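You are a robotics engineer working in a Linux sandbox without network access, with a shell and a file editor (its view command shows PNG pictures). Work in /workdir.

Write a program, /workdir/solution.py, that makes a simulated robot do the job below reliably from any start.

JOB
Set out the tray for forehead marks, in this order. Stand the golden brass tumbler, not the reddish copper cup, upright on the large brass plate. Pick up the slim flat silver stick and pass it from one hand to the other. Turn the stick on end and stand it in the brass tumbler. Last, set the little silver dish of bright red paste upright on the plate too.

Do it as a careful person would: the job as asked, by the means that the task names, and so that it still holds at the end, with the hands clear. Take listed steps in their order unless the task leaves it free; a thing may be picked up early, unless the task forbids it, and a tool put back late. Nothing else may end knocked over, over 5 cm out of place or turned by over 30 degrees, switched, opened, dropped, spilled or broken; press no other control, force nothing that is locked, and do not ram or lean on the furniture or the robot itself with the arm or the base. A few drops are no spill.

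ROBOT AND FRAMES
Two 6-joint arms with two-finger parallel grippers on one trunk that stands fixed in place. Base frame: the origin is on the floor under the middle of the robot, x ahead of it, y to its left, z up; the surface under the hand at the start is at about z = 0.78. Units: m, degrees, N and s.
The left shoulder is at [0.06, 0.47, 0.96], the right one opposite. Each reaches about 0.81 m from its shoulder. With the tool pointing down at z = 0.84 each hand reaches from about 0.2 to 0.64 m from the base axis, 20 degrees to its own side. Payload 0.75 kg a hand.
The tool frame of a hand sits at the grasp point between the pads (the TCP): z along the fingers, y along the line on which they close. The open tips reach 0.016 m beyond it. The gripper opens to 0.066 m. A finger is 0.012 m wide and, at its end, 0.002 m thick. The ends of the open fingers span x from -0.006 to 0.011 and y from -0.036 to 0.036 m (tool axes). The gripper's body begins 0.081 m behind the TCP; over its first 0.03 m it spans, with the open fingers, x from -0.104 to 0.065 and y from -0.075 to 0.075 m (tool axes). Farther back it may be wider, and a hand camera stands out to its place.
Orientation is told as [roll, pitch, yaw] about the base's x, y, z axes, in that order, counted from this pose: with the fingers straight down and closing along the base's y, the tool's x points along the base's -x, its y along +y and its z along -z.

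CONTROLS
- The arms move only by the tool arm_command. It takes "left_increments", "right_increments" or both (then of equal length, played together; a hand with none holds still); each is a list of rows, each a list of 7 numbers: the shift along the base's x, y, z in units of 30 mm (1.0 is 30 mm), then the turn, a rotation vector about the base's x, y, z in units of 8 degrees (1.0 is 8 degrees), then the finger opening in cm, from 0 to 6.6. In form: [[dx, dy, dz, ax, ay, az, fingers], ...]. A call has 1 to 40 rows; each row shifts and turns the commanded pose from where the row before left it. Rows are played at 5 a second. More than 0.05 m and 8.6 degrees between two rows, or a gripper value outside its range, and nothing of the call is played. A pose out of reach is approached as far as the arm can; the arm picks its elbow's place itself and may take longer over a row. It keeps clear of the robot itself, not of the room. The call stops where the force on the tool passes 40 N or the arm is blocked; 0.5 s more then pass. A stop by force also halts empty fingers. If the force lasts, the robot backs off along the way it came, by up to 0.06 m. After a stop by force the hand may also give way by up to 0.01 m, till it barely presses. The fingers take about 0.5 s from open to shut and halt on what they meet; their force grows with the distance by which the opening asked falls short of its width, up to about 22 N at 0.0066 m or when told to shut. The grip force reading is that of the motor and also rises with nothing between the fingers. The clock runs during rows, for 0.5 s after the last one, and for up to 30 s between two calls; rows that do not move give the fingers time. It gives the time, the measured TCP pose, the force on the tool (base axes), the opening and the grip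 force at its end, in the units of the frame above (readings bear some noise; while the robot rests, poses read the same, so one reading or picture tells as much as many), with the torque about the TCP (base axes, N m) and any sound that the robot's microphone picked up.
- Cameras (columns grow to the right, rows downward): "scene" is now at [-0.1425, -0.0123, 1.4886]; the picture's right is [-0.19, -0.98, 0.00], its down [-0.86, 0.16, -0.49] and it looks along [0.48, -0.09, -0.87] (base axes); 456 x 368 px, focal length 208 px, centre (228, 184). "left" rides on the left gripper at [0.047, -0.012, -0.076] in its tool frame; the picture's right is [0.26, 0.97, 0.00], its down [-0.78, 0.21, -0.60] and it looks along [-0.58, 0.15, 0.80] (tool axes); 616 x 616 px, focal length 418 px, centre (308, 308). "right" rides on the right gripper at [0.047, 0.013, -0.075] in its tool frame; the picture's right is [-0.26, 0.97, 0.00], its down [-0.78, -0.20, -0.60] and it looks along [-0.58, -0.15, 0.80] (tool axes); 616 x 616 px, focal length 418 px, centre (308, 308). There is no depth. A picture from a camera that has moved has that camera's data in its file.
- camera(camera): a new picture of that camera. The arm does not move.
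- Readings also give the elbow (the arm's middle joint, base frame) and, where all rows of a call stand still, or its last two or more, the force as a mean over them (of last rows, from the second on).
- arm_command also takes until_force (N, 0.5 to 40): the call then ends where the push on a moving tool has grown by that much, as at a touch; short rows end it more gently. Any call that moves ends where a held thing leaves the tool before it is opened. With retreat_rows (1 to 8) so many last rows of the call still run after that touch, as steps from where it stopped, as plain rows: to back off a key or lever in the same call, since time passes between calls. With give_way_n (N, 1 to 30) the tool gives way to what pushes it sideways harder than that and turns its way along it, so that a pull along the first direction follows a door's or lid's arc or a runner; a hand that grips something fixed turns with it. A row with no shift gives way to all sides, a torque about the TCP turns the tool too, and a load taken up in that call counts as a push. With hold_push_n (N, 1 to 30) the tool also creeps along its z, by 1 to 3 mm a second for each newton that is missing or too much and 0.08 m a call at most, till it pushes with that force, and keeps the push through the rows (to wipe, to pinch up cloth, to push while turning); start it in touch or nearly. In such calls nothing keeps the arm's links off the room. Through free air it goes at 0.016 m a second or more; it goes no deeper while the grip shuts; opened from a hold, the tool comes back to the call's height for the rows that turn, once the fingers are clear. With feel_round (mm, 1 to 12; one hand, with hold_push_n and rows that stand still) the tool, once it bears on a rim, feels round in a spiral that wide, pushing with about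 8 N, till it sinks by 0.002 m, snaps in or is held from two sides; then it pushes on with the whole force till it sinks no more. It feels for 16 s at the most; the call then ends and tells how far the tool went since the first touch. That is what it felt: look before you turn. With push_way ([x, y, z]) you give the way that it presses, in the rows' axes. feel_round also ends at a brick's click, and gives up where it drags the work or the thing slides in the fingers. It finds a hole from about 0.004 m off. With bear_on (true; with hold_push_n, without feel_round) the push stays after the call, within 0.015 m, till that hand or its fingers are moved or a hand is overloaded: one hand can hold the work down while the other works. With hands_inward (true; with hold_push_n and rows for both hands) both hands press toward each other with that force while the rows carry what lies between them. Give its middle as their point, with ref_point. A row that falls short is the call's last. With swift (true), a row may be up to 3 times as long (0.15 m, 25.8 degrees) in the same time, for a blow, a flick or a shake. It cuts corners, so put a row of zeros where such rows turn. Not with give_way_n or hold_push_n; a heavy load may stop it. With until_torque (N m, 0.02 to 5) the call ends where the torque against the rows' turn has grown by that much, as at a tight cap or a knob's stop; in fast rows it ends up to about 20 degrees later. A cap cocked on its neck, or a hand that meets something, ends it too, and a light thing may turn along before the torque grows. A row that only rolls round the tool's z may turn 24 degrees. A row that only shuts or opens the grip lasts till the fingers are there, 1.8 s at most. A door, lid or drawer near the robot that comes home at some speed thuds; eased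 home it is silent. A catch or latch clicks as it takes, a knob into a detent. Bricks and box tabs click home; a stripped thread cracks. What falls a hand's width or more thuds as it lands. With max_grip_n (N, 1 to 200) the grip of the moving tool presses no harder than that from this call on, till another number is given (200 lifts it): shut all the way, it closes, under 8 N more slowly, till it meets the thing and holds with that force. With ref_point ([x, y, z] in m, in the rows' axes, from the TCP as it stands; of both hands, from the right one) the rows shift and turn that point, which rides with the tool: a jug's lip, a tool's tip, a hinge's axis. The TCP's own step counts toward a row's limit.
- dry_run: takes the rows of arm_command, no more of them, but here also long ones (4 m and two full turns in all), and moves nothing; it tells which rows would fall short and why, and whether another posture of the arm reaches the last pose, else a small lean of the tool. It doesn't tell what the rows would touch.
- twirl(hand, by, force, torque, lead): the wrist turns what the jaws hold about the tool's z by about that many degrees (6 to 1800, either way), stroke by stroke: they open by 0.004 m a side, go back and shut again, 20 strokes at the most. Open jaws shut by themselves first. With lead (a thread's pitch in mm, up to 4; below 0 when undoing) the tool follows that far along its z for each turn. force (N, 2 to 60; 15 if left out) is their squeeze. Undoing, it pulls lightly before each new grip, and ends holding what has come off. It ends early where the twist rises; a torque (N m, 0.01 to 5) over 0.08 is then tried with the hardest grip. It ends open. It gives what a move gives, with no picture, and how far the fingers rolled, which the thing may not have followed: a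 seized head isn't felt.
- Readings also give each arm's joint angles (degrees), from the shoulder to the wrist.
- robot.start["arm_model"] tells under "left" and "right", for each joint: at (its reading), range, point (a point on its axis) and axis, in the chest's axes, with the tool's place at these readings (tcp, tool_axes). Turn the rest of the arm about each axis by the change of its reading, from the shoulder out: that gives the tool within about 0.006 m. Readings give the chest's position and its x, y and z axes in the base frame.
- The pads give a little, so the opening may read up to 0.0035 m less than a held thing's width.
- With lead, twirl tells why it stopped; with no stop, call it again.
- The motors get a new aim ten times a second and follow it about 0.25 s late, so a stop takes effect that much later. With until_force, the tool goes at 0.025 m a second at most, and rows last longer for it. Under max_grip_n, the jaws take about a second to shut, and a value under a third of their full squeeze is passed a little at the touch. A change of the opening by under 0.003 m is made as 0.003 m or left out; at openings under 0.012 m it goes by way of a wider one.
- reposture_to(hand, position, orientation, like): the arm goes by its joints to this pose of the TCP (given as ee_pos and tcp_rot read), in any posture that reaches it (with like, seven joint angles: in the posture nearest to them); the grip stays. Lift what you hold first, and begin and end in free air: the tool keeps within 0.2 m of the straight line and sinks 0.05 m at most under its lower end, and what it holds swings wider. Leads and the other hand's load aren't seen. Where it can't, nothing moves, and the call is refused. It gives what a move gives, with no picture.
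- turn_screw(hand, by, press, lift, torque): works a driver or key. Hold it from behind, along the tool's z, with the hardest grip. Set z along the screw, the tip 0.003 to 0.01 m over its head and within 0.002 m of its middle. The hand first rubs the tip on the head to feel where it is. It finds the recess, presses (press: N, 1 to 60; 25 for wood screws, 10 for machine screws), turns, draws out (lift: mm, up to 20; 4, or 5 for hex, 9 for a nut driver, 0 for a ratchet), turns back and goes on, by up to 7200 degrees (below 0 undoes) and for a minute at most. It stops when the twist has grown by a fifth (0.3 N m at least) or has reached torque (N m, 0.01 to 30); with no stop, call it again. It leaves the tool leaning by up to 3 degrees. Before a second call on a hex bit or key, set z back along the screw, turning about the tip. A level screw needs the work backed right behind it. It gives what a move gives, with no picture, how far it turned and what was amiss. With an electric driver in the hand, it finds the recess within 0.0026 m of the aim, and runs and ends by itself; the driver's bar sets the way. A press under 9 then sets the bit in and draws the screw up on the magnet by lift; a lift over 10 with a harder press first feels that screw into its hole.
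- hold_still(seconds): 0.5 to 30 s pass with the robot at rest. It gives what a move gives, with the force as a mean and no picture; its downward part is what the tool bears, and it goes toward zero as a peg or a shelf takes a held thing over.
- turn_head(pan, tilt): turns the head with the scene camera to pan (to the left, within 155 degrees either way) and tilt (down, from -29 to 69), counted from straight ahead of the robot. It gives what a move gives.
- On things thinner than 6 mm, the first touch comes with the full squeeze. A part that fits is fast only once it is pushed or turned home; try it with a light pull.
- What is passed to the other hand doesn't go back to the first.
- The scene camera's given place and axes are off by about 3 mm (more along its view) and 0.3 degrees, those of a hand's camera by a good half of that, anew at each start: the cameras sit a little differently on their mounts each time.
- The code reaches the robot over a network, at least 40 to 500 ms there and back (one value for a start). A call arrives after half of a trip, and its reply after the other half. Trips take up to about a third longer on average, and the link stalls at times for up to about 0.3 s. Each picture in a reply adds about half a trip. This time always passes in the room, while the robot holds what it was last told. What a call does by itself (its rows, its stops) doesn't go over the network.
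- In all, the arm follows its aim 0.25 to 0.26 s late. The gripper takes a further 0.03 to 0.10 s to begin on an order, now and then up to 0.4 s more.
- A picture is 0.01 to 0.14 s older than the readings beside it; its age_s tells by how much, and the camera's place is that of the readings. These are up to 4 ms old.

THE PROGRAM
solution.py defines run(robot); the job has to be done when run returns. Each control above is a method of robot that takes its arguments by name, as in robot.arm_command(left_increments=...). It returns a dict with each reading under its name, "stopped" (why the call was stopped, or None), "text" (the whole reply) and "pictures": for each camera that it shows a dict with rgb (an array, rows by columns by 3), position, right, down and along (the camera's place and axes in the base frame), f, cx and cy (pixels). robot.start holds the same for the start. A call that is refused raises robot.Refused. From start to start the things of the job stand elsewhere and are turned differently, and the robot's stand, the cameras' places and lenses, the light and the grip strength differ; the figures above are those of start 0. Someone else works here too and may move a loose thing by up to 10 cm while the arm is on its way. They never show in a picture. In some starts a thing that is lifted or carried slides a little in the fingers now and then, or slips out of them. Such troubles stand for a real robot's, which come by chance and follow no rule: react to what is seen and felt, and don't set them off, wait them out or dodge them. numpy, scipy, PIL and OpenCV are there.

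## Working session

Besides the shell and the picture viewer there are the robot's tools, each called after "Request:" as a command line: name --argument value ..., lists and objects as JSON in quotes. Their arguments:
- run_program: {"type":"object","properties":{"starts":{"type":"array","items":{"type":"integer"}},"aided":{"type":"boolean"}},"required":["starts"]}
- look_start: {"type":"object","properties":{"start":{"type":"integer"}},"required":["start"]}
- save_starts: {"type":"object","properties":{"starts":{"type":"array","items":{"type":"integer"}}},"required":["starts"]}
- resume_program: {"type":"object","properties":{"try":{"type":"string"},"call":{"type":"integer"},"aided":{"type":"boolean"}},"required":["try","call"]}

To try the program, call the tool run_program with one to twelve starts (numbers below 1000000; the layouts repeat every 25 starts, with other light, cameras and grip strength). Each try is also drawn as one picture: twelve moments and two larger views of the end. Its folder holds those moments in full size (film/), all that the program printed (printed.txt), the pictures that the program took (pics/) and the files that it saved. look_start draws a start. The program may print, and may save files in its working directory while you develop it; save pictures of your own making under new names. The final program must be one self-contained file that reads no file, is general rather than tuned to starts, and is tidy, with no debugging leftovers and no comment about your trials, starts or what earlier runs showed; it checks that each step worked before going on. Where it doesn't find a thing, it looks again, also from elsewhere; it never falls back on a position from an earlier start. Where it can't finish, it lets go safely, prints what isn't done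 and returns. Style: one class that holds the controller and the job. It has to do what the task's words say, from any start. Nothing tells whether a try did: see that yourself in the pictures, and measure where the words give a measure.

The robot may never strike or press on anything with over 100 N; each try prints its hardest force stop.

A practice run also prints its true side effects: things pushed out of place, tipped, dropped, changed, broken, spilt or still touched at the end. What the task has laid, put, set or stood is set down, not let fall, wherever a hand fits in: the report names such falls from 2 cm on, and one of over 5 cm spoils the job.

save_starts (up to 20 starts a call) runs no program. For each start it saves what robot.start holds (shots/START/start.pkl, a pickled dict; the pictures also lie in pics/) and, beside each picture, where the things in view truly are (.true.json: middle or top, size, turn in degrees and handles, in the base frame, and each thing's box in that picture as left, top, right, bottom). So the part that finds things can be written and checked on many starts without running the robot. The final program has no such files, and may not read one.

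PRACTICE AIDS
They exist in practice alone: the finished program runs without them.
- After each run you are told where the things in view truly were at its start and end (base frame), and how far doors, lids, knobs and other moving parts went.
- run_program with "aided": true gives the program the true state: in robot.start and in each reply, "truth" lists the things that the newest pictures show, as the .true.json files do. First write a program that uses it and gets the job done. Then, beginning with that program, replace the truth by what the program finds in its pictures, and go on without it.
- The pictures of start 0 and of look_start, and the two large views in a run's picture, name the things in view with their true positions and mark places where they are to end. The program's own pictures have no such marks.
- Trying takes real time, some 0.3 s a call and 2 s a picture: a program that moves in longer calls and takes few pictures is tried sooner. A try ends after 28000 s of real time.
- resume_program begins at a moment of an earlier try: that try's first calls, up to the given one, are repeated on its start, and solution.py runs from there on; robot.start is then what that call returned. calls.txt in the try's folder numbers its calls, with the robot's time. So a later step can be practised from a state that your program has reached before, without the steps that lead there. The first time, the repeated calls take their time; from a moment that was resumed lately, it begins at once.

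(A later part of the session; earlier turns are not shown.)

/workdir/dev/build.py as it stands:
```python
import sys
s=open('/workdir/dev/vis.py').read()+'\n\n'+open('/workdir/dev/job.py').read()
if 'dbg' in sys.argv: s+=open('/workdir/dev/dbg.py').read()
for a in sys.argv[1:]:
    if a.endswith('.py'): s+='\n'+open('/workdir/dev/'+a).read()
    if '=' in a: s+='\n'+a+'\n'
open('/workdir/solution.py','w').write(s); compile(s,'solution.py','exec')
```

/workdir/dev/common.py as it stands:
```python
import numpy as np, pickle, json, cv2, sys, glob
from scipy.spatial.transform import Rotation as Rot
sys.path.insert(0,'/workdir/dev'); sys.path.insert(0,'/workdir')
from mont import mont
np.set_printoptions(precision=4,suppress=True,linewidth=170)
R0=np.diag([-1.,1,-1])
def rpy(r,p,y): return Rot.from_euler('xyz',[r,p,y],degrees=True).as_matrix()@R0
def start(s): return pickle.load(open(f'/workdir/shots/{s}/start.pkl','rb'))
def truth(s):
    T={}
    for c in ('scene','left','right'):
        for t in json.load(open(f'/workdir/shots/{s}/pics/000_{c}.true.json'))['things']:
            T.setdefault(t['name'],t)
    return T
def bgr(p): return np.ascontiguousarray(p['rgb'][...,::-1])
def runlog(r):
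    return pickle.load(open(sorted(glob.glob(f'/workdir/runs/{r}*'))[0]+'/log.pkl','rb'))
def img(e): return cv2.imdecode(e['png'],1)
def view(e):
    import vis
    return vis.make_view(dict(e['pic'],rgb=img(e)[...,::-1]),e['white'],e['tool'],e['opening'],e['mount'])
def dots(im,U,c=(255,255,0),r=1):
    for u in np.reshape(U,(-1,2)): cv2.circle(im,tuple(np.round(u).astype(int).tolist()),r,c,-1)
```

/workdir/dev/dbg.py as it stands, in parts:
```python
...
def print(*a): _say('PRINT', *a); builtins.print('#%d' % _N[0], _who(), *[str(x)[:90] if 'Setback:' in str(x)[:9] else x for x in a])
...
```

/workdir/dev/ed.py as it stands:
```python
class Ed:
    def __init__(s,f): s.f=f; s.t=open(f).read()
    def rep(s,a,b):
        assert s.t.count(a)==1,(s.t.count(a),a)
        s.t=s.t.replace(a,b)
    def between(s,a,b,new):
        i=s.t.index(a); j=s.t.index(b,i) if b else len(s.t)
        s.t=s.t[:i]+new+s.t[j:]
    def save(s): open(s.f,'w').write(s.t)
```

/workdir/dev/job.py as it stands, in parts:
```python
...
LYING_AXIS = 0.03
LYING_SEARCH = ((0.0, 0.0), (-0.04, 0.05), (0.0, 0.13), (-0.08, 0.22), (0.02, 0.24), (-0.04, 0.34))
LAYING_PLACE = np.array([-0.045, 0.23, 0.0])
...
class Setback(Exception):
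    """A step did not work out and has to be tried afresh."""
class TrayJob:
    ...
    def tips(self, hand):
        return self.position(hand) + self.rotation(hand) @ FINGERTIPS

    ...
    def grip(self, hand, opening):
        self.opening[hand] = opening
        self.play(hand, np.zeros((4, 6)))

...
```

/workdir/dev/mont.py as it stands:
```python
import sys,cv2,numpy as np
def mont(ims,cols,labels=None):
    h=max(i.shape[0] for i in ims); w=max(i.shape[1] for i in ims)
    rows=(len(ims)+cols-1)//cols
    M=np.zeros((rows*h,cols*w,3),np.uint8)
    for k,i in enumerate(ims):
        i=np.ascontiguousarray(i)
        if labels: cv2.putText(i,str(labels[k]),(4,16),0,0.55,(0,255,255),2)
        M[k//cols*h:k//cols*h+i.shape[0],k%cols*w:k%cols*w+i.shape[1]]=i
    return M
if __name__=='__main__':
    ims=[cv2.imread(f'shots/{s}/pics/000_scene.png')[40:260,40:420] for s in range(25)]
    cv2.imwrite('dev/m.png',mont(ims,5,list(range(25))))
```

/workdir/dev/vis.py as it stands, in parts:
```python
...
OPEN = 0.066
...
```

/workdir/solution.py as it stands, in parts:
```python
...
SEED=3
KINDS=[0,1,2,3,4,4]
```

```bash
cd /workdir; grep -E "PRINT|spot_lying|PIC" runs/016_start14/dbg.txt | cut -c1-200 | head -60; cat dev/show.py dev/ly.py
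```

```text
  PIC 0 left __init__<run
  PIC 1 right __init__<run
  PIC 2 scene views<seek
  PIC 3 scene views<seek
  PIC 4 left close_in<_sab
  PIC 5 left close_in<_sab
  PIC 6 left close_in<_sab
PRINT sabotage 4 -56
  PIC 7 scene views<seek
  PIC 8 scene views<seek
  PIC 9 left look_around<views
  PIC 10 left look_around<views
  PIC 11 left look_around<views
  PIC 12 left look_around<views
  PIC 13 left look_around<views
  PIC 14 left look_around<views
  PIC 15 left look_down<<genexpr>
      spot_lying  {middle=[0.3662 0.1171 0.8157] heading=318.421 rise=-0.057 score=0.216}
  PIC 16 left look_down<<genexpr>
      spot_lying  {middle=[0.3217 0.123  0.8137] heading=201.655 rise=0.078 score=0.237}
  PIC 17 left look_down<<genexpr>
      spot_lying  {middle=[0.3892 0.1105 0.8155] heading=149.547 rise=-0.044 score=0.263}
  PIC 18 left look_down<<genexpr>
      spot_lying  {middle=[0.3747 0.1124 0.8182] heading=323.285 rise=-0.045 score=0.228}
  PIC 19 left look_down<<genexpr>
      spot_lying  {middle=[0.3969 0.129  0.82  ] heading=298.662 rise=-0.046 score=0.140}
  PIC 20 left look_down<<genexpr>
      spot_lying  {middle=[0.178  0.2679 0.81  ] heading=-22.210 rise=0.050 score=-0.000}
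PRINT Setback: the tumbler is not to be seen
  PIC 21 scene views<seek
  PIC 22 scene views<seek
  PIC 23 left look_around<views
  PIC 24 left look_around<views
  PIC 25 left look_around<views
  PIC 26 left look_around<views
  PIC 27 left look_around<views
  PIC 28 left look_around<views
  PIC 29 left look_down<<genexpr>
      spot_lying  {middle=[0.3669 0.1207 0.8178] heading=311.658 rise=-0.016 score=0.230}
  PIC 30 left look_down<<genexpr>
      spot_lying  {middle=[0.3198 0.1183 0.8059] heading=209.497 rise=0.049 score=0.237}
  PIC 31 left look_down<<genexpr>
      spot_lying  {middle=[0.4036 0.1105 0.8098] heading=156.997 rise=0.055 score=0.219}
  PIC 32 left look_down<<genexpr>
      spot_lying  {middle=[0.3529 0.1222 0.8229] heading=347.156 rise=0.222 score=0.237}
  PIC 33 left look_down<<genexpr>
      spot_lying  {middle=[0.4038 0.125  0.8196] heading=479.483 rise=-0.118 score=0.132}
  PIC 34 left look_down<<genexpr>
      spot_lying  {middle=[0.1778 0.2678 0.81  ] heading=-22.210 rise=0.050 score=-0.000}
PRINT Setback: the tumbler is not to be seen
  PIC 35 scene views<seek
  PIC 36 scene views<seek
  PIC 37 left look_around<views
  PIC 38 left look_around<views
  PIC 39 left look_around<views
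  PIC 40 left look_around<views
  PIC 41 left look_around<views
  PIC 42 left look_around<views
  PIC 43 left look_down<<genexpr>
      spot_lying  {middle=[0.3744 0.1118 0.8095] heading=313.067 rise=0.057 score=0.231}
# show.py size cols run:idx,idx ...
from common import *
size,cols=int(sys.argv[1]),int(sys.argv[2]); ims=[];lab=[]
for a in sys.argv[3:]:
    r,ix=a.split(':'); L=runlog(r)
    for i in ix.split(','):
        im=img(L[int(i)])
        if im.shape[0]<400: im=im[20:260,108:348]
        ims.append(cv2.resize(im,(size,size),interpolation=cv2.INTER_AREA if im.shape[0]>size else cv2.INTER_CUBIC)); lab.append(r+':'+i)
cv2.imwrite('/workdir/dev/m.png',mont(ims,cols,lab))
from common import *
import vis,time
from multiprocessing import Pool
def one(a):
    r,k=a; L=runlog(r); e=L[k]; v=view(e)
    t=[t for x in L[k:]+L[:k][::-1] for t in x['truth'] if t['name']=='brass tumbler'][0]; c=np.array(t['centre'])
    t0=time.process_time()
    f=vis.spot_lying(v,np.array([.38,.13,.81]),.26) if e['camera']=='scene' else vis.spot_lying(v,np.r_[c[:2]+.01,.81],.05)
    im=img(e); P=vis.lying_outline(v,np.array([[*f.middle,f.heading,f.rise]]),0)[:,:,0]
    u=vis.project(v,c); h=40 if e['camera']=='scene' else 170; s=110/h
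    im=cv2.warpAffine(im,np.array([[s,0,110-s*u[0]],[0,s,110-s*u[1]]]),(220,220),flags=cv2.INTER_CUBIC)
    dots(im,(P[:3]-u)*s+110); dots(im,(P[3]-u)*s+110,(0,0,255),2)
    return im,'%s:%d %.2f'%(r[9:],k,f.score),'%s %d sc%.2f err %s hd %.0f rise %.2f tilt %d %.0fs'%(r,k,f.score,np.round((f.middle-c)*1e3).astype(int),f.heading%360,f.rise,t['tilt'],time.process_time()-t0)
A=[(r,int(i)) for a in sys.argv[1:] for r,ix in [a.split(':')] for i in ix.split(',')]
R=Pool(4).map(one,A)
print('\n'.join(r[2] for r in R)); cv2.imwrite('m.png',mont([r[0] for r in R],6,[r[1] for r in R]))
```

```bash
cd /workdir/dev; python3 show.py 330 4 016_start14:7,9,11,15,16,17,18,19; python3 - <<'E'
from common import *
L=runlog('016_start14')
for k in (7,9,16,17,18):
    print(k,[(t['name'],np.round(t['centre'],3),t.get('tilt')) for t in L[k]['truth'] if 'tumbler' in t['name']])
E
```

```text
7 [('brass tumbler', array([0.248, 0.203, 0.807]), 88)]
9 [('brass tumbler', array([0.248, 0.203, 0.807]), 88)]
16 [('brass tumbler', array([0.248, 0.203, 0.807]), 88)]
17 [('brass tumbler', array([0.248, 0.203, 0.807]), 88)]
18 [('brass tumbler', array([0.248, 0.203, 0.807]), 88)]
```

View /workdir/dev/m.png

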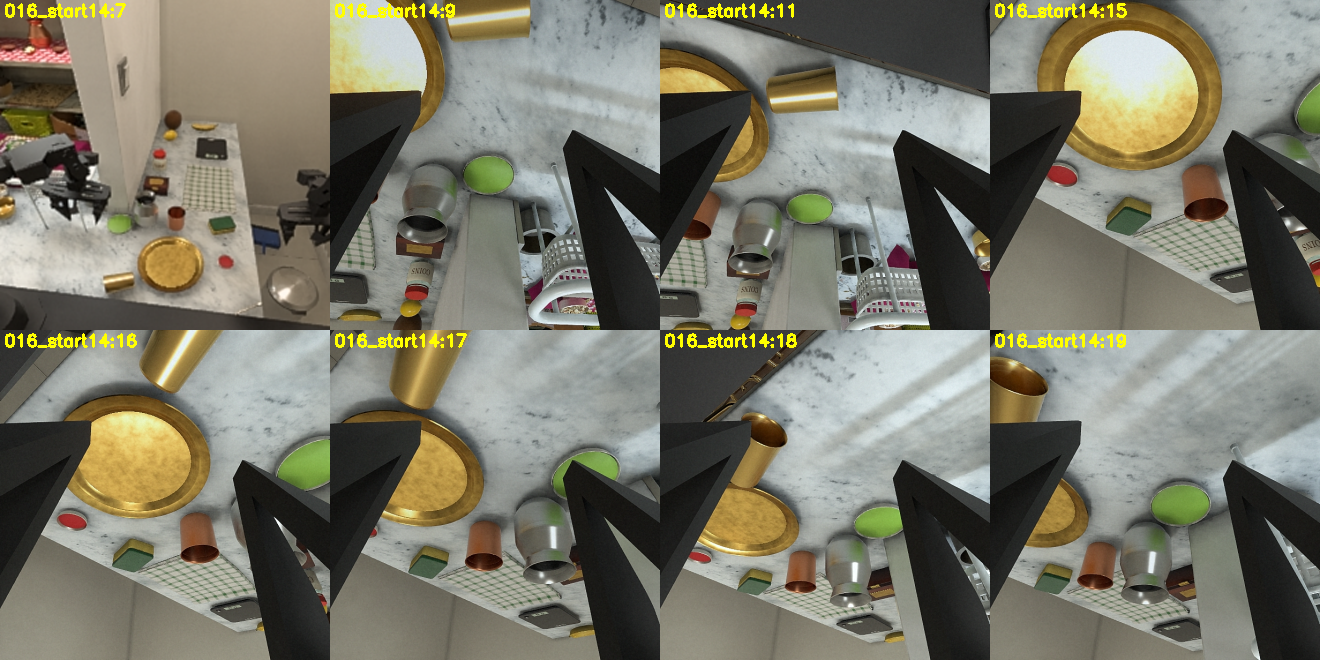

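```bash
cd /workdir/dev; python3 - <<'E'
from ed import Ed
e=Ed('job.py')
e.rep("LYING_SEARCH = ((0.0, 0.0), (-0.04, 0.05), (0.0, 0.13), (-0.08, 0.22), (0.02, 0.24), (-0.04, 0.34))",
"LYING_SEARCH = ((0.0, 0.0), (-0.04, 0.05), (0.0, 0.13), (-0.11, 0.14), (-0.08, 0.22), (0.02, 0.24), (-0.04, 0.34))")
e.save()
E
python3 build.py dbg
```

```text
(no output)
```

Request:
run_program --starts '[14,3,23,18,17,21,13,24,0,2,5,6]' --aided true

```text
start 14: the program ran to its end; ended at 270 s after 211 calls; force stops 0; side effects: none; picture: runs/017_start14/film.png
truly, at the start (base frame, m): brass tumbler middle [0.302, 0.297, 0.826], turned 139.0 degrees; brass offering plate middle [0.35, 0.05, 0.792], turned -90.0 degrees; silver tilak stick middle [0.22, -0.2, 0.784], turned 119.0 degrees; kumkum paste dish middle [0.382, -0.141, 0.786], turned -110.0 degrees; white tube rack middle [0.518, 0.475, 0.9], turned -88.0 degrees; shallow white basket middle [0.518, 0.475, 0.953], turned -88.0 degrees; steel water jug middle [0.55, 0.17, 0.843], turned -90.0 degrees; soap paste dish middle [0.51, 0.272, 0.787], turned -90.0 degrees; alcove light switch rocker middle [0.69, 0.231, 1.263], turned to 7.0 degrees (shut -7.0, open 7.0); sponge middle [0.55, -0.13, 0.796]; copper cup middle [0.54, 0.05, 0.818], turned -90.0 degrees; steel water pot middle [0.636, 0.418, 0.813], turned -90.0 degrees
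truly, at the end (base frame, m): brass tumbler middle [0.323, 0.08, 0.831], turned 121.0 degrees; brass offering plate middle [0.348, 0.048, 0.792], turned -91.0 degrees; silver tilak stick middle [0.32, 0.083, 0.839], turned -76.0 degrees; kumkum paste dish middle [0.362, 0.027, 0.791], turned -109.0 degrees; white tube rack middle [0.518, 0.475, 0.9], turned -88.0 degrees; shallow white basket middle [0.518, 0.475, 0.953], turned -88.0 degrees; soap paste dish middle [0.51, 0.272, 0.787], turned -90.0 degrees; steel water jug middle [0.55, 0.17, 0.843], turned -90.0 degrees; sponge middle [0.55, -0.13, 0.796]; copper cup middle [0.54, 0.05, 0.818], turned -90.0 degrees
truly, parts that move: alcove light switch rocker turns from -7 (shut) to 7 (open) degrees: 7 at the start, 7 to 7 on the way, 7 at the end; casket lid turns from 0 (shut) to 105 (open) degrees: -0 at the start, -0 to -0 on the way, -0 at the end

start 3: the program ran to its end; ended at 342 s after 221 calls; force stops 0; side effects: none; picture: runs/017_start3/film.png
truly, at the start (base frame, m): brass tumbler middle [0.378, 0.205, 0.826], turned 84.0 degrees; brass offering plate middle [0.304, 0.03, 0.792], turned 6.0 degrees; silver tilak stick middle [0.229, -0.199, 0.784], turned 90.0 degrees; kumkum paste dish middle [0.398, -0.164, 0.786], turned 157.0 degrees; steel water jug middle [0.55, 0.17, 0.843], turned -90.0 degrees; copper cup middle [0.54, 0.05, 0.818], turned -90.0 degrees; soap paste dish middle [0.51, 0.272, 0.787], turned -90.0 degrees; white tube rack middle [0.518, 0.475, 0.9], turned -88.0 degrees; shallow white basket middle [0.518, 0.475, 0.953], turned -88.0 degrees; sponge middle [0.55, -0.13, 0.796]
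truly, at the end (base frame, m): brass tumbler middle [0.277, 0.063, 0.831], turned 82.0 degrees; brass offering plate middle [0.302, 0.029, 0.792], turned 6.0 degrees; silver tilak stick middle [0.274, 0.074, 0.842], turned -66.0 degrees; kumkum paste dish middle [0.323, -0.001, 0.791], turned 156.0 degrees; white tube rack middle [0.518, 0.475, 0.9], turned -88.0 degrees; shallow white basket middle [0.518, 0.475, 0.953], turned -88.0 degrees; soap paste dish middle [0.51, 0.272, 0.787], turned -90.0 degrees; steel water jug middle [0.55, 0.17, 0.843], turned -90.0 degrees; sponge middle [0.55, -0.13, 0.796]; copper cup middle [0.54, 0.05, 0.818], turned -90.0 degrees
truly, parts that move: casket lid turns from 0 (shut) to 105 (open) degrees: -0 at the start, -0 to -0 on the way, -0 at the end

start 23: the program ran to its end; ended at 280 s after 215 calls; force stops 0; side effects: none; picture: runs/017_start23/film.png
truly, at the start (base frame, m): brass tumbler middle [0.402, 0.182, 0.826], turned 135.0 degrees; brass offering plate middle [0.426, -0.04, 0.792], turned 87.0 degrees; silver tilak stick middle [0.356, -0.243, 0.784], turned 93.0 degrees; kumkum paste dish middle [0.55, -0.225, 0.786], turned -74.0 degrees; steel water jug middle [0.65, 0.07, 0.843], turned -90.0 degrees; soap paste dish middle [0.61, 0.172, 0.787], turned -90.0 degrees; copper cup middle [0.64, -0.05, 0.818], turned -90.0 degrees
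truly, at the end (base frame, m): brass tumbler middle [0.406, -0.009, 0.831], turned 132.0 degrees; brass offering plate middle [0.428, -0.041, 0.792], turned 88.0 degrees; silver tilak stick middle [0.399, -0.006, 0.841], turned -33.0 degrees; kumkum paste dish middle [0.462, -0.075, 0.791], turned -75.0 degrees; white tube rack middle [0.618, 0.375, 0.9], turned -88.0 degrees; shallow white basket middle [0.618, 0.375, 0.953], turned -88.0 degrees; soap paste dish middle [0.61, 0.172, 0.787], turned -90.0 degrees
truly, parts that move: top right drawer unit drawer slides from 0 (shut) to 470 (open) mm: 0 at the start, 0 to 0 on the way, 0 at the end; second right drawer unit drawer slides from 0 (shut) to 470 (open) mm: 0 at the start, 0 to 0 on the way, 0 at the end; casket lid turns from 0 (shut) to 105 (open) degrees: -0 at the start, -0 to -0 on the way, -0 at the end

start 18: the program ran to its end; ended at 303 s after 210 calls; force stops 0; side effects: none; picture: runs/017_start18/film.png
truly, at the start (base frame, m): brass tumbler middle [0.424, 0.301, 0.826], turned 162.0 degrees; brass offering plate middle [0.45, 0.0, 0.792], turned -90.0 degrees; silver tilak stick middle [0.411, -0.221, 0.784], turned -108.0 degrees; kumkum paste dish middle [0.49, -0.265, 0.786], turned -126.0 degrees; white tube rack middle [0.617, 0.425, 0.9], turned -88.0 degrees; soap paste dish middle [0.61, 0.222, 0.787], turned -90.0 degrees; steel water jug middle [0.65, 0.12, 0.843], turned -90.0 degrees; shallow white basket middle [0.617, 0.425, 0.953], turned -88.0 degrees; copper cup middle [0.64, 0.0, 0.818], turned -90.0 degrees
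truly, at the end (base frame, m): brass tumbler middle [0.425, 0.036, 0.831], turned 162.0 degrees; brass offering plate middle [0.45, -0.001, 0.792], turned -90.0 degrees; silver tilak stick middle [0.422, 0.045, 0.841], turned -53.0 degrees; kumkum paste dish middle [0.472, -0.034, 0.791], turned -117.0 degrees; white tube rack middle [0.617, 0.425, 0.9], turned -88.0 degrees; shallow white basket middle [0.617, 0.425, 0.953], turned -88.0 degrees; soap paste dish middle [0.61, 0.222, 0.787], turned -90.0 degrees
truly, parts that move: top right drawer unit drawer slides from 0 (shut) to 470 (open) mm: 0 at the start, 0 to 0 on the way, 0 at the end; second right drawer unit drawer slides from 0 (shut) to 470 (open) mm: 0 at the start, 0 to 0 on the way, 0 at the end; casket lid turns from 0 (shut) to 105 (open) degrees: -0 at the start, -0 to -0 on the way, -0 at the end
#48 attempt<run Setback: the stick is not where it was

start 17: the program ran to its end; ended at 593 s after 427 calls; force stops 0; side effects: none; picture: runs/017_start17/film.png
truly, at the start (base frame, m): brass tumbler middle [0.382, 0.245, 0.826], turned -175.0 degrees; brass offering plate middle [0.343, -0.036, 0.792], turned -87.0 degrees; silver tilak stick middle [0.32, -0.299, 0.784], turned -77.0 degrees; kumkum paste dish middle [0.504, -0.24, 0.786], turned 85.0 degrees; steel water jug middle [0.6, 0.07, 0.843], turned -90.0 degrees; soap paste dish middle [0.56, 0.172, 0.787], turned -90.0 degrees; copper cup middle [0.59, -0.05, 0.818], turned -90.0 degrees; white tube rack middle [0.567, 0.375, 0.9], turned -88.0 degrees; shallow white basket middle [0.567, 0.375, 0.953], turned -88.0 degrees
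truly, at the end (base frame, m): brass tumbler middle [0.324, -0.006, 0.831], turned -75.0 degrees; brass offering plate middle [0.341, -0.037, 0.792], turned -87.0 degrees; silver tilak stick middle [0.319, 0.002, 0.841], turned -57.0 degrees; kumkum paste dish middle [0.361, -0.075, 0.791], turned 77.0 degrees; white tube rack middle [0.567, 0.375, 0.9], turned -88.0 degrees; shallow white basket middle [0.567, 0.375, 0.953], turned -88.0 degrees; soap paste dish middle [0.563, 0.172, 0.787], turned -91.0 degrees; sponge middle [0.6, -0.23, 0.796]; steel water jug middle [0.6, 0.07, 0.843], turned -90.0 degrees
truly, parts that move: top right drawer unit drawer slides from 0 (shut) to 470 (open) mm: 0 at the start, 0 to 0 on the way, 0 at the end; casket lid turns from 0 (shut) to 105 (open) degrees: -0 at the start, -0 to -0 on the way, -0 at the end; second right drawer unit drawer slides from 0 (shut) to 470 (open) mm: 0 at the start, 0 to 0 on the way, 0 at the end; alcove light switch rocker turns from -7 (shut) to 7 (open) degrees: 7 at the start, 7 to 7 on the way, 7 at the end
#25 attempt<run Setback: stopped in row 7 (left hand): the held thing left the tool; the commanded pose is
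#158 attempt<run Setback: stopped in row 7 (left hand): the held thing left the tool; the commanded pose is

start 21: the program ran to its end; ended at 276 s after 216 calls; force stops 0; side effects: none; picture: runs/017_start21/film.png
truly, at the start (base frame, m): brass tumbler middle [0.278, 0.232, 0.826], turned 159.0 degrees; brass offering plate middle [0.424, 0.036, 0.792], turned 90.0 degrees; silver tilak stick middle [0.436, -0.226, 0.784], turned 164.0 degrees; kumkum paste dish middle [0.442, -0.126, 0.786], turned -92.0 degrees; white tube rack middle [0.568, 0.475, 0.9], turned -88.0 degrees; steel water jug middle [0.6, 0.17, 0.843], turned -90.0 degrees; shallow white basket middle [0.568, 0.475, 0.953], turned -88.0 degrees; soap paste dish middle [0.56, 0.272, 0.787], turned -90.0 degrees; copper cup middle [0.59, 0.05, 0.818], turned -90.0 degrees; alcove light switch rocker middle [0.74, 0.231, 1.263], turned to 7.0 degrees (shut -7.0, open 7.0); top right drawer unit drawer middle [0.493, 0.098, 0.659], slid to 0.0 (shut 0.0, open 0.47); steel water pot middle [0.686, 0.418, 0.813], turned -90.0 degrees
truly, at the end (base frame, m): brass tumbler middle [0.4, 0.063, 0.831], turned 162.0 degrees; brass offering plate middle [0.423, 0.035, 0.792], turned 90.0 degrees; silver tilak stick middle [0.394, 0.072, 0.842], turned -49.0 degrees; kumkum paste dish middle [0.448, 0.006, 0.791], turned -85.0 degrees; white tube rack middle [0.568, 0.475, 0.9], turned -88.0 degrees; shallow white basket middle [0.568, 0.475, 0.953], turned -88.0 degrees; soap paste dish middle [0.56, 0.272, 0.787], turned -90.0 degrees; steel water jug middle [0.6, 0.17, 0.843], turned -90.0 degrees
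truly, parts that move: alcove light switch rocker turns from -7 (shut) to 7 (open) degrees: 7 at the start, 7 to 7 on the way, 7 at the end; top right drawer unit drawer slides from 0 (shut) to 470 (open) mm: 0 at the start, 0 to 0 on the way, 0 at the end; second right drawer unit drawer slides from 0 (shut) to 470 (open) mm: 0 at the start, 0 to 0 on the way, 0 at the end; casket lid turns from 0 (shut) to 105 (open) degrees: -0 at the start, -0 to -0 on the way, -0 at the end

start 13: the program ran to its end; ended at 303 s after 217 calls; force stops 0; side effects: none; picture: runs/017_start13/film.png
truly, at the start (base frame, m): brass tumbler middle [0.474, 0.239, 0.826], turned 11.0 degrees; brass offering plate middle [0.45, 0.0, 0.792], turned -90.0 degrees; silver tilak stick middle [0.514, -0.151, 0.784], turned 168.0 degrees; kumkum paste dish middle [0.502, -0.213, 0.786], turned -100.0 degrees; white tube rack middle [0.618, 0.425, 0.9], turned -88.0 degrees; shallow white basket middle [0.618, 0.425, 0.953], turned -88.0 degrees; steel water jug middle [0.65, 0.12, 0.843], turned -90.0 degrees; copper cup middle [0.64, 0.0, 0.818], turned -90.0 degrees; soap paste dish middle [0.61, 0.222, 0.787], turned -90.0 degrees
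truly, at the end (base frame, m): brass tumbler middle [0.427, 0.027, 0.831], turned 14.0 degrees; brass offering plate middle [0.449, -0.001, 0.792], turned -91.0 degrees; silver tilak stick middle [0.417, 0.031, 0.841], turned -47.0 degrees; kumkum paste dish middle [0.47, -0.036, 0.791], turned -102.0 degrees; white tube rack middle [0.618, 0.425, 0.9], turned -88.0 degrees; shallow white basket middle [0.618, 0.425, 0.953], turned -88.0 degrees; soap paste dish middle [0.61, 0.222, 0.787], turned -90.0 degrees
truly, parts that move: top right drawer unit drawer slides from 0 (shut) to 470 (open) mm: 0 at the start, 0 to 0 on the way, 0 at the end; casket lid turns from 0 (shut) to 105 (open) degrees: -0 at the start, -0 to -0 on the way, -0 at the end; second right drawer unit drawer slides from 0 (shut) to 470 (open) mm: 0 at the start, 0 to 0 on the way, 0 at the end

start 24: the program ran to its end; ended at 284 s after 201 calls; force stops 0; side effects: none; picture: runs/017_start24/film.png
truly, at the start (base frame, m): brass tumbler middle [0.415, 0.246, 0.826], turned -95.0 degrees; brass offering plate middle [0.346, 0.039, 0.792], turned -17.0 degrees; silver tilak stick middle [0.318, -0.193, 0.784], turned 171.0 degrees; kumkum paste dish middle [0.494, -0.179, 0.786], turned 101.0 degrees; white tube rack middle [0.568, 0.475, 0.9], turned -88.0 degrees; steel water jug middle [0.6, 0.17, 0.843], turned -90.0 degrees; soap paste dish middle [0.56, 0.272, 0.787], turned -90.0 degrees; shallow white basket middle [0.568, 0.475, 0.953], turned -88.0 degrees; copper cup middle [0.59, 0.05, 0.818], turned -90.0 degrees; sponge middle [0.6, -0.13, 0.796]; alcove light switch rocker middle [0.74, 0.231, 1.263], turned to 7.0 degrees (shut -7.0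, open 7.0); top right drawer unit drawer middle [0.493, 0.098, 0.659], slid to 0.0 (shut 0.0, open 0.47)
truly, at the end (base frame, m): brass tumbler middle [0.323, 0.07, 0.831], turned -95.0 degrees; brass offering plate middle [0.346, 0.038, 0.792], turned -17.0 degrees; silver tilak stick middle [0.316, 0.079, 0.842], turned -52.0 degrees; kumkum paste dish middle [0.365, 0.004, 0.791], turned 101.0 degrees; white tube rack middle [0.568, 0.475, 0.9], turned -88.0 degrees; shallow white basket middle [0.568, 0.475, 0.953], turned -88.0 degrees; soap paste dish middle [0.56, 0.272, 0.787], turned -90.0 degrees; steel water jug middle [0.6, 0.17, 0.843], turned -90.0 degrees; copper cup middle [0.59, 0.05, 0.818], turned -90.0 degrees; sponge middle [0.6, -0.13, 0.796]
truly, parts that move: alcove light switch rocker turns from -7 (shut) to 7 (open) degrees: 7 at the start, 7 to 7 on the way, 7 at the end; top right drawer unit drawer slides from 0 (shut) to 470 (open) mm: 0 at the start, 0 to 0 on the way, 0 at the end; casket lid turns from 0 (shut) to 105 (open) degrees: -0 at the start, -0 to -0 on the way, -0 at the end; second right drawer unit drawer slides from 0 (shut) to 470 (open) mm: 0 at the start, 0 to 0 on the way, 0 at the end

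start 0: the program ran to its end; ended at 364 s after 245 calls; force stops 0; side effects: none; picture: runs/017_start0/film.png
truly, at the start (base frame, m): brass tumbler middle [0.329, 0.238, 0.826], turned -179.0 degrees; brass offering plate middle [0.319, 0.026, 0.792], turned 175.0 degrees; silver tilak stick middle [0.406, -0.168, 0.784], turned 171.0 degrees; kumkum paste dish middle [0.433, -0.273, 0.786], turned -27.0 degrees; steel water jug middle [0.55, 0.12, 0.843], turned -90.0 degrees; soap paste dish middle [0.51, 0.222, 0.787], turned -90.0 degrees; copper cup middle [0.54, 0.0, 0.818], turned -90.0 degrees; white tube rack middle [0.517, 0.425, 0.9], turned -88.0 degrees; sponge middle [0.55, -0.18, 0.796]; shallow white basket middle [0.517, 0.425, 0.953], turned -88.0 degrees
truly, at the end (base frame, m): brass tumbler middle [0.295, 0.062, 0.831], turned 178.0 degrees; brass offering plate middle [0.318, 0.025, 0.792], turned 175.0 degrees; silver tilak stick middle [0.292, 0.065, 0.839], turned -56.0 degrees; kumkum paste dish middle [0.343, -0.008, 0.791], turned -27.0 degrees; white tube rack middle [0.517, 0.425, 0.9], turned -88.0 degrees; shallow white basket middle [0.517, 0.425, 0.953], turned -88.0 degrees; soap paste dish middle [0.51, 0.222, 0.787], turned -90.0 degrees; steel water jug middle [0.55, 0.12, 0.843], turned -90.0 degrees; sponge middle [0.55, -0.18, 0.796]; steel water pot middle [0.636, 0.368, 0.813], turned -90.0 degrees; copper cup middle [0.54, 0.0, 0.818], turned -90.0 degrees
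truly, parts that move: casket lid turns from 0 (shut) to 105 (open) degrees: -0 at the start, -0 to -0 on the way, -0 at the end
#187 attempt<run Setback: stopped in row 14 (right hand): the held thing left the tool; the commanded pose

start 2: the program ran to its end; ended at 337 s after 219 calls; force stops 0; side effects: none; picture: runs/017_start2/film.png
truly, at the start (base frame, m): brass tumbler middle [0.382, 0.294, 0.826], turned 36.0 degrees; brass offering plate middle [0.424, 0.014, 0.792], turned -2.0 degrees; silver tilak stick middle [0.361, -0.149, 0.784], turned -13.0 degrees; kumkum paste dish middle [0.477, -0.196, 0.786], turned 175.0 degrees; white tube rack middle [0.617, 0.425, 0.9], turned -88.0 degrees; copper cup middle [0.64, 0.0, 0.818], turned -90.0 degrees; sponge middle [0.65, -0.18, 0.796]; shallow white basket middle [0.617, 0.425, 0.953], turned -88.0 degrees; soap paste dish middle [0.61, 0.222, 0.787], turned -90.0 degrees; steel water jug middle [0.65, 0.12, 0.843], turned -90.0 degrees
truly, at the end (base frame, m): brass tumbler middle [0.394, 0.045, 0.831], turned 33.0 degrees; brass offering plate middle [0.424, 0.014, 0.792], turned -2.0 degrees; silver tilak stick middle [0.387, 0.053, 0.842], turned -47.0 degrees; kumkum paste dish middle [0.452, -0.012, 0.791], turned 171.0 degrees; white tube rack middle [0.617, 0.425, 0.9], turned -88.0 degrees; shallow white basket middle [0.617, 0.425, 0.953], turned -88.0 degrees; soap paste dish middle [0.61, 0.222, 0.787], turned -90.0 degrees
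truly, parts that move: top right drawer unit drawer slides from 0 (shut) to 470 (open) mm: 0 at the start, 0 to 0 on the way, 0 at the end; second right drawer unit drawer slides from 0 (shut) to 470 (open) mm: 0 at the start, 0 to 0 on the way, 0 at the end; casket lid turns from 0 (shut) to 105 (open) degrees: -0 at the start, -0 to -0 on the way, -0 at the end
#51 attempt<run Setback: the stick is not where it was

start 5: the program ran to its end; ended at 281 s after 224 calls; force stops 0; side effects: none; picture: runs/017_start5/film.png
truly, at the start (base frame, m): brass tumbler middle [0.412, 0.273, 0.826], turned 53.0 degrees; brass offering plate middle [0.343, 0.058, 0.792], turned 85.0 degrees; silver tilak stick middle [0.313, -0.12, 0.784], turned -22.0 degrees; kumkum paste dish middle [0.472, -0.228, 0.786], turned -95.0 degrees; white tube rack middle [0.568, 0.425, 0.9], turned -88.0 degrees; soap paste dish middle [0.56, 0.222, 0.787], turned -90.0 degrees; steel water jug middle [0.6, 0.12, 0.843], turned -90.0 degrees; shallow white basket middle [0.568, 0.425, 0.953], turned -88.0 degrees; copper cup middle [0.59, 0.0, 0.818], turned -90.0 degrees; sponge middle [0.6, -0.18, 0.796]
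truly, at the end (base frame, m): brass tumbler middle [0.323, 0.092, 0.831], turned 51.0 degrees; brass offering plate middle [0.343, 0.057, 0.792], turned 85.0 degrees; silver tilak stick middle [0.324, 0.094, 0.842], turned 90.0 degrees; kumkum paste dish middle [0.36, 0.03, 0.791], turned -86.0 degrees; white tube rack middle [0.568, 0.425, 0.9], turned -88.0 degrees; shallow white basket middle [0.568, 0.425, 0.953], turned -88.0 degrees; soap paste dish middle [0.56, 0.222, 0.787], turned -90.0 degrees; steel water jug middle [0.6, 0.12, 0.843], turned -90.0 degrees; sponge middle [0.6, -0.18, 0.796]
truly, parts that move: top right drawer unit drawer slides from 0 (shut) to 470 (open) mm: 0 at the start, 0 to 0 on the way, 0 at the end; casket lid turns from 0 (shut) to 105 (open) degrees: -0 at the start, -0 to -0 on the way, -0 at the end; second right drawer unit drawer slides from 0 (shut) to 470 (open) mm: 0 at the start, 0 to 0 on the way, 0 at the end; alcove light switch rocker turns from -7 (shut) to 7 (open) degrees: 7 at the start, 7 to 7 on the way, 7 at the end
#18 attempt<run Setback: stopped in row 4 (left hand): the held thing left the tool; the commanded pose is

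start 6: the program ran to its end; ended at 287 s after 221 calls; force stops 0; side effects: none; picture: runs/017_start6/film.png
truly, at the start (base frame, m): brass tumbler middle [0.304, 0.341, 0.826], turned -90.0 degrees; brass offering plate middle [0.35, 0.05, 0.792], turned -90.0 degrees; silver tilak stick middle [0.256, -0.134, 0.784], turned -90.0 degrees; kumkum paste dish middle [0.391, -0.18, 0.786], turned 84.0 degrees; white tube rack middle [0.518, 0.475, 0.9], turned -88.0 degrees; shallow white basket middle [0.518, 0.475, 0.953], turned -88.0 degrees; copper cup middle [0.54, 0.05, 0.818], turned -90.0 degrees; steel water jug middle [0.55, 0.17, 0.843], turned -90.0 degrees; sponge middle [0.55, -0.13, 0.796]; soap paste dish middle [0.51, 0.272, 0.787], turned -90.0 degrees; alcove light switch rocker middle [0.69, 0.231, 1.263], turned to 7.0 degrees (shut -7.0, open 7.0)
truly, at the end (base frame, m): brass tumbler middle [0.323, 0.08, 0.831], turned -90.0 degrees; brass offering plate middle [0.349, 0.049, 0.792], turned -90.0 degrees; silver tilak stick middle [0.317, 0.09, 0.842], turned -47.0 degrees; kumkum paste dish middle [0.374, 0.019, 0.791], turned 77.0 degrees; white tube rack middle [0.518, 0.475, 0.9], turned -88.0 degrees; shallow white basket middle [0.518, 0.475, 0.953], turned -88.0 degrees; soap paste dish middle [0.51, 0.272, 0.787], turned -90.0 degrees; steel water jug middle [0.55, 0.17, 0.843], turned -90.0 degrees; sponge middle [0.55, -0.13, 0.796]; copper cup middle [0.54, 0.05, 0.818], turned -90.0 degrees
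truly, parts that move: alcove light switch rocker turns from -7 (shut) to 7 (open) degrees: 7 at the start, 7 to 7 on the way, 7 at the end; casket lid turns from 0 (shut) to 105 (open) degrees: -0 at the start, -0 to -0 on the way, -0 at the end
#163 attempt<run Setback: the dish is not where it was
```

```bash
cd /workdir; for s in 17 5 0; do echo == $s; grep -v "^     " runs/017_start$s/dbg.txt | cut -c1-260 | grep -B7 -A3 "PRINT" | grep -v PIC; done
```

```text
== 17
#20 23 l move<fetch 5 [  0.8  -1.6 -25.2] -> [410.  158.5 874. ] w66.0 g 0.0 F [1.5, 0.4, 4.4] 
#21 24 l move<fetch 3 [-4.   2.2 -7.8] -> [406.7 160.3 865.6] w66.0 g 0.1 F [-0.1, -0.7, 3.5] 
#22 26 l grip<take 4 [0. 0. 0.] -> [406.6 160.4 865.4] w55.4 g 23.7 F [0.0, 2.3, 4.3] 
#23 28 l move<take 7 [-0. -0. 40.] -> [401.2 164.4 884.1] w55.4 g 24.2 F [-0.3, 1.2, -9.9] 
#24 29 l move<take 4 [ 5.4 -4.  21.3] -> [406.  160.6 903.9] w55.4 g 24.0 F [0.4, -1.3, -8.6] 
SHORT clock: 31.8 | left_ee_pos: [0.3832, 0.1063, 0.9233] | left_tcp_rot: [1.0, -17.1, -61.4] | left_force: [1.7, -1.0, 1.9] | left_torque: [0.09, 0.2, 0.01] | left_grip_width: 0.046 | left_grasp_force: 0.0 | left_joint angles: [47.0, 18.2, 0.0, 93.7, 4.1, 51.
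#25 32 l move<set_on_plate 19 [ -80.5 -165.9    3.8] -> [383.2 106.3 923.3] w46.0 g 0.0 F [1.7, -1.0, 1.9] stopped in row 7 (left hand): the held thing left the tool; the commanded pose is now the measured one
PRINT Setback: stopped in row 7 (left hand): the held thing left the tool; the commanded pose is now the measured one
#26 34 l move<park 5 [ 0.5 -0.4 62.9] -> [383.7 105.9 972.2] w46.0 g 0.0 F [-0.6, 0.1, -8.3] 
#27 37 l move<park 14 [-110.7  164.1   83.8] -> [ 277.1  265.4 1071.9] w66.0 g 0.0 F [8.9, -9.3, 3.0] 
--
#152 209 l touch_down<take_lying 2 [-0.4  0.9 -1.4] -> [304.  185.3 818.6] w65.5 g 0.2 F [10.8, -14.4, -5.3] 
#153 210 l touch_down<take_lying 2 [-0.4  0.9 -1.4] -> [304.1 186.1 817.7] w65.5 g 0.1 F [8.8, -13.2, -4.0] 
#154 211 l touch_down<take_lying 2 [-0.4  0.9 -1.4] -> [303.7 186.6 816.8] w65.5 g 0.0 F [10.1, -14.1, -4.0] 
#155 212 l touch_down<take_lying 2 [-0.4  0.9 -1.4] -> [303.3 187.6 815.7] w65.5 g 0.1 F [10.1, -14.0, -4.4] 
#156 213 l touch_down<take_lying 2 [-0.4  0.9 -1.4] -> [302.9 188.5 814. ] w65.5 g 0.1 F [10.6, -13.4, -3.6] 
#157 215 l grip<take 4 [0. 0. 0.] -> [303.2 188.9 814.1] w52.8 g 25.5 F [5.4, -7.5, -0.6] 
#158 218 l move<take 7 [-0.   0.1 40.1] -> [302.3 191.  849.3] w39.5 g 0.0 F [-0.5, -1.0, 0.8] stopped in row 7 (left hand): the held thing left the tool; the commanded pose is now the measured one
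PRINT Setback: stopped in row 7 (left hand): the held thing left the tool; the commanded pose is now the measured one
#159 220 l move<park 8 [ -0.1   0.1 132.1] -> [303.2 189.  968.3] w39.5 g 0.1 F [-0.7, 0.5, -9.1] 
#160 224 l move<park 16 [-30.2  81.   87.7] -> [ 275.3  267.9 1069.5] w65.5 g 0.1 F [10.1, -10.2, 6.8] 
== 5
#12 14 l move<close_in 2 [ 2.5 -0.9  3.2] -> [408.5 275.2 900.4] w66.0 g 0.1 F [-6.8, 3.6, 0.4] 
#14 16 l move<fetch 6 [  0.9  -0.7 -27.1] -> [413.1 273.  878.3] w66.0 g 0.0 F [1.1, -0.2, 5.9] 
#15 16 l move<fetch 2 [-3.7  1.5 -5. ] -> [409.1 274.6 873.3] w66.0 g 0.0 F [1.7, 0.9, 6.4] 
#16 18 l grip<take 4 [0. 0. 0.] -> [409.2 274.5 873. ] w55.4 g 31.5 F [5.7, -0.4, 8.6] 
#17 20 l move<take 7 [ 0.  -0.1 40. ] -> [404.2 276.5 894.6] w55.4 g 30.7 F [0.5, -0.7, -10.3] 
#18 22 l move<take 4 [ 5.  -2.1 18.4] -> [410.2 274.3 914.2] w46.1 g 0.1 F [2.2, -0.7, 0.8] stopped in row 4 (left hand): the held thing left the tool; the commanded pose is now the measured one
PRINT Setback: stopped in row 4 (left hand): the held thing left the tool; the commanded pose is now the measured one
#19 24 l move<park 5 [ 0.  0. 72.] -> [409.5 275.1 975.6] w46.1 g 0.0 F [1.2, -1.0, -8.1] 
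#20 26 l move<park 12 [-136.5   -5.1   80.4] -> [ 277.7  266.2 1062.2] w66.0 g 0.1 F [0.6, -0.2, -6.8] 
== 0
#182 267 r touch_down<fetch 2 [ 0.   0.  -1.7] -> [ 432.2 -276.   799.3] w66.0 g 0.4 F [-9.8, -4.6, 13.4] 
#183 268 r touch_down<fetch 1 [0.  0.  6.4] -> [ 432.2 -276.1  799.3] w66.0 g 0.4 F [-4.6, -2.4, 3.2] 
#184 269 r grip<take 4 [0. 0. 0.] -> [ 431.7 -275.9  799.3] w52.9 g 21.6 F [-7.3, -3.7, 1.2] 
#185 271 r move<take 6 [-0.1 -0.  40. ] -> [ 427.2 -277.9  825.7] w52.9 g 21.1 F [-2.4, -1.0, -10.4] 
#186 273 r move<take 3 [ 4.4  2.  13.6] -> [ 432.1 -276.3  840.2] w52.9 g 21.5 F [2.8, -0.3, -8.4] 
SHORT clock: 276.9 | left_ee_pos: [0.2739, 0.2674, 1.0531] | left_tcp_rot: [0.6, 0.2, -0.4] | left_force: [0.4, -1.2, 0.1] | left_torque: [-0.05, -0.21, 0.03] | left_grip_width: 0.066 | left_grasp_force: 0.1 | left_joint angles: [43.6, -11.8, 0.0, 104.3, -0.2,
#187 277 r move<set_on_plate 28 [-92.1 266.2  -1.2] -> [ 389.8 -142.5  853.4] w46.0 g 0.1 F [1.9, 2.1, 0.7] stopped in row 14 (right hand): the held thing left the tool; the commanded pose is now the measured one
PRINT Setback: stopped in row 14 (right hand): the held thing left the tool; the commanded pose is now the measured one
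#188 279 r move<park 8 [  0.6   0.1 132.7] -> [ 389.8 -141.2  969.9] w46.0 g 0.1 F [-0.5, 0.0, -9.9] 
#189 284 r move<park 18 [-116.8 -128.8   86.1] -> [ 278.9 -265.3 1072.2] w66.0 g 0.1 F [10.7, 9.2, 3.9] 
```

View /workdir/runs/017_start17/film.png

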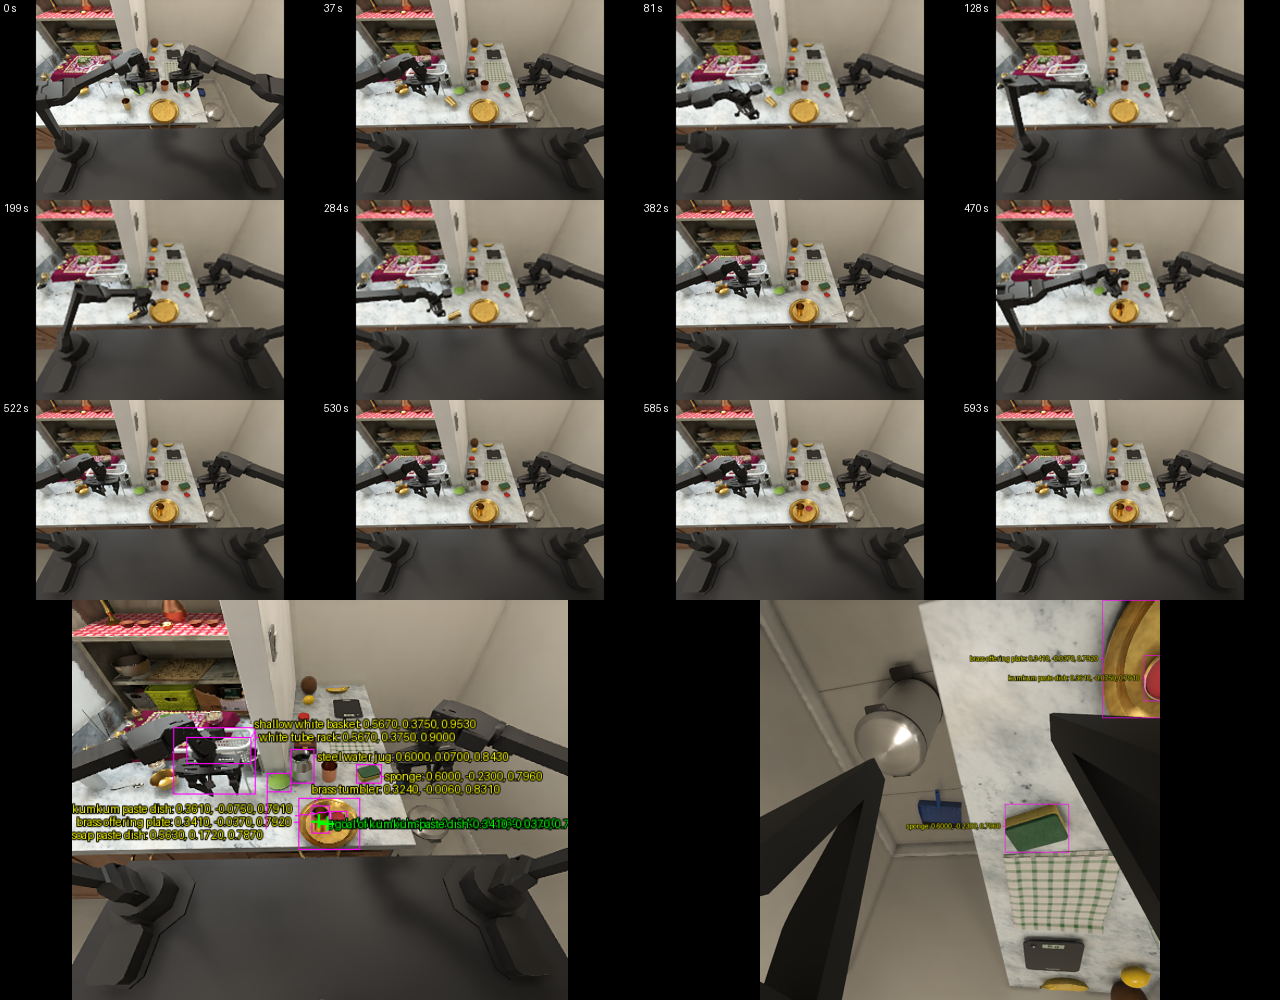

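```bash
cd /workdir/dev; cat > sab2.py <<'E'

# ---- practice only: let go of the stick (or dish) in mid-carry once ----
_move = TrayJob.move
def w(self, hand, point, angles=None, *a, **k):
    who = sys._getframe(1).f_code.co_name
    if not hasattr(self, 'rng'):
        self.rng = np.random.default_rng(int(abs(self.robot.start['left_ee_pos'][0]) * 1e4) + SEED)
        self.kind = KINDS[self.rng.integers(len(KINDS))]
    hit = {0: who == 'pass_stick' and hand == 'right' and angles is not None,
           1: who == 'stand_stick' and angles is not None,
           2: who == 'set_on_plate' and hand == 'right', None: False}[self.kind]
    if hit:
        f = self.rng.uniform(*{0: (.6, 1), 1: (.05, .7), 2: (.5, .9)}[self.kind])
        angles = self.angles[hand] if angles is None else angles
        _move(self, hand, self.tips(hand) + f * (point - self.tips(hand)), self.angles[hand] + f * (angles - self.angles[hand]), tolerance=.012)
        self.grip(hand, .04 if self.kind < 2 else OPEN)
        kind, self.kind = self.kind, None
        raise Setback('sabotage %d %.2f' % (kind, f))
    return _move(self, hand, point, angles, *a, **k)
TrayJob.move = w
_adv = TrayJob.advance
def w(self):
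    self.count = getattr(self, 'count', 0) + 1
    if self.count > 7: self.finished = True; return
    _adv(self)
TrayJob.advance = w
E
python3 build.py dbg sab2.py SEED=0 "KINDS=[0,1,1]"
```

```text
(no output)
```

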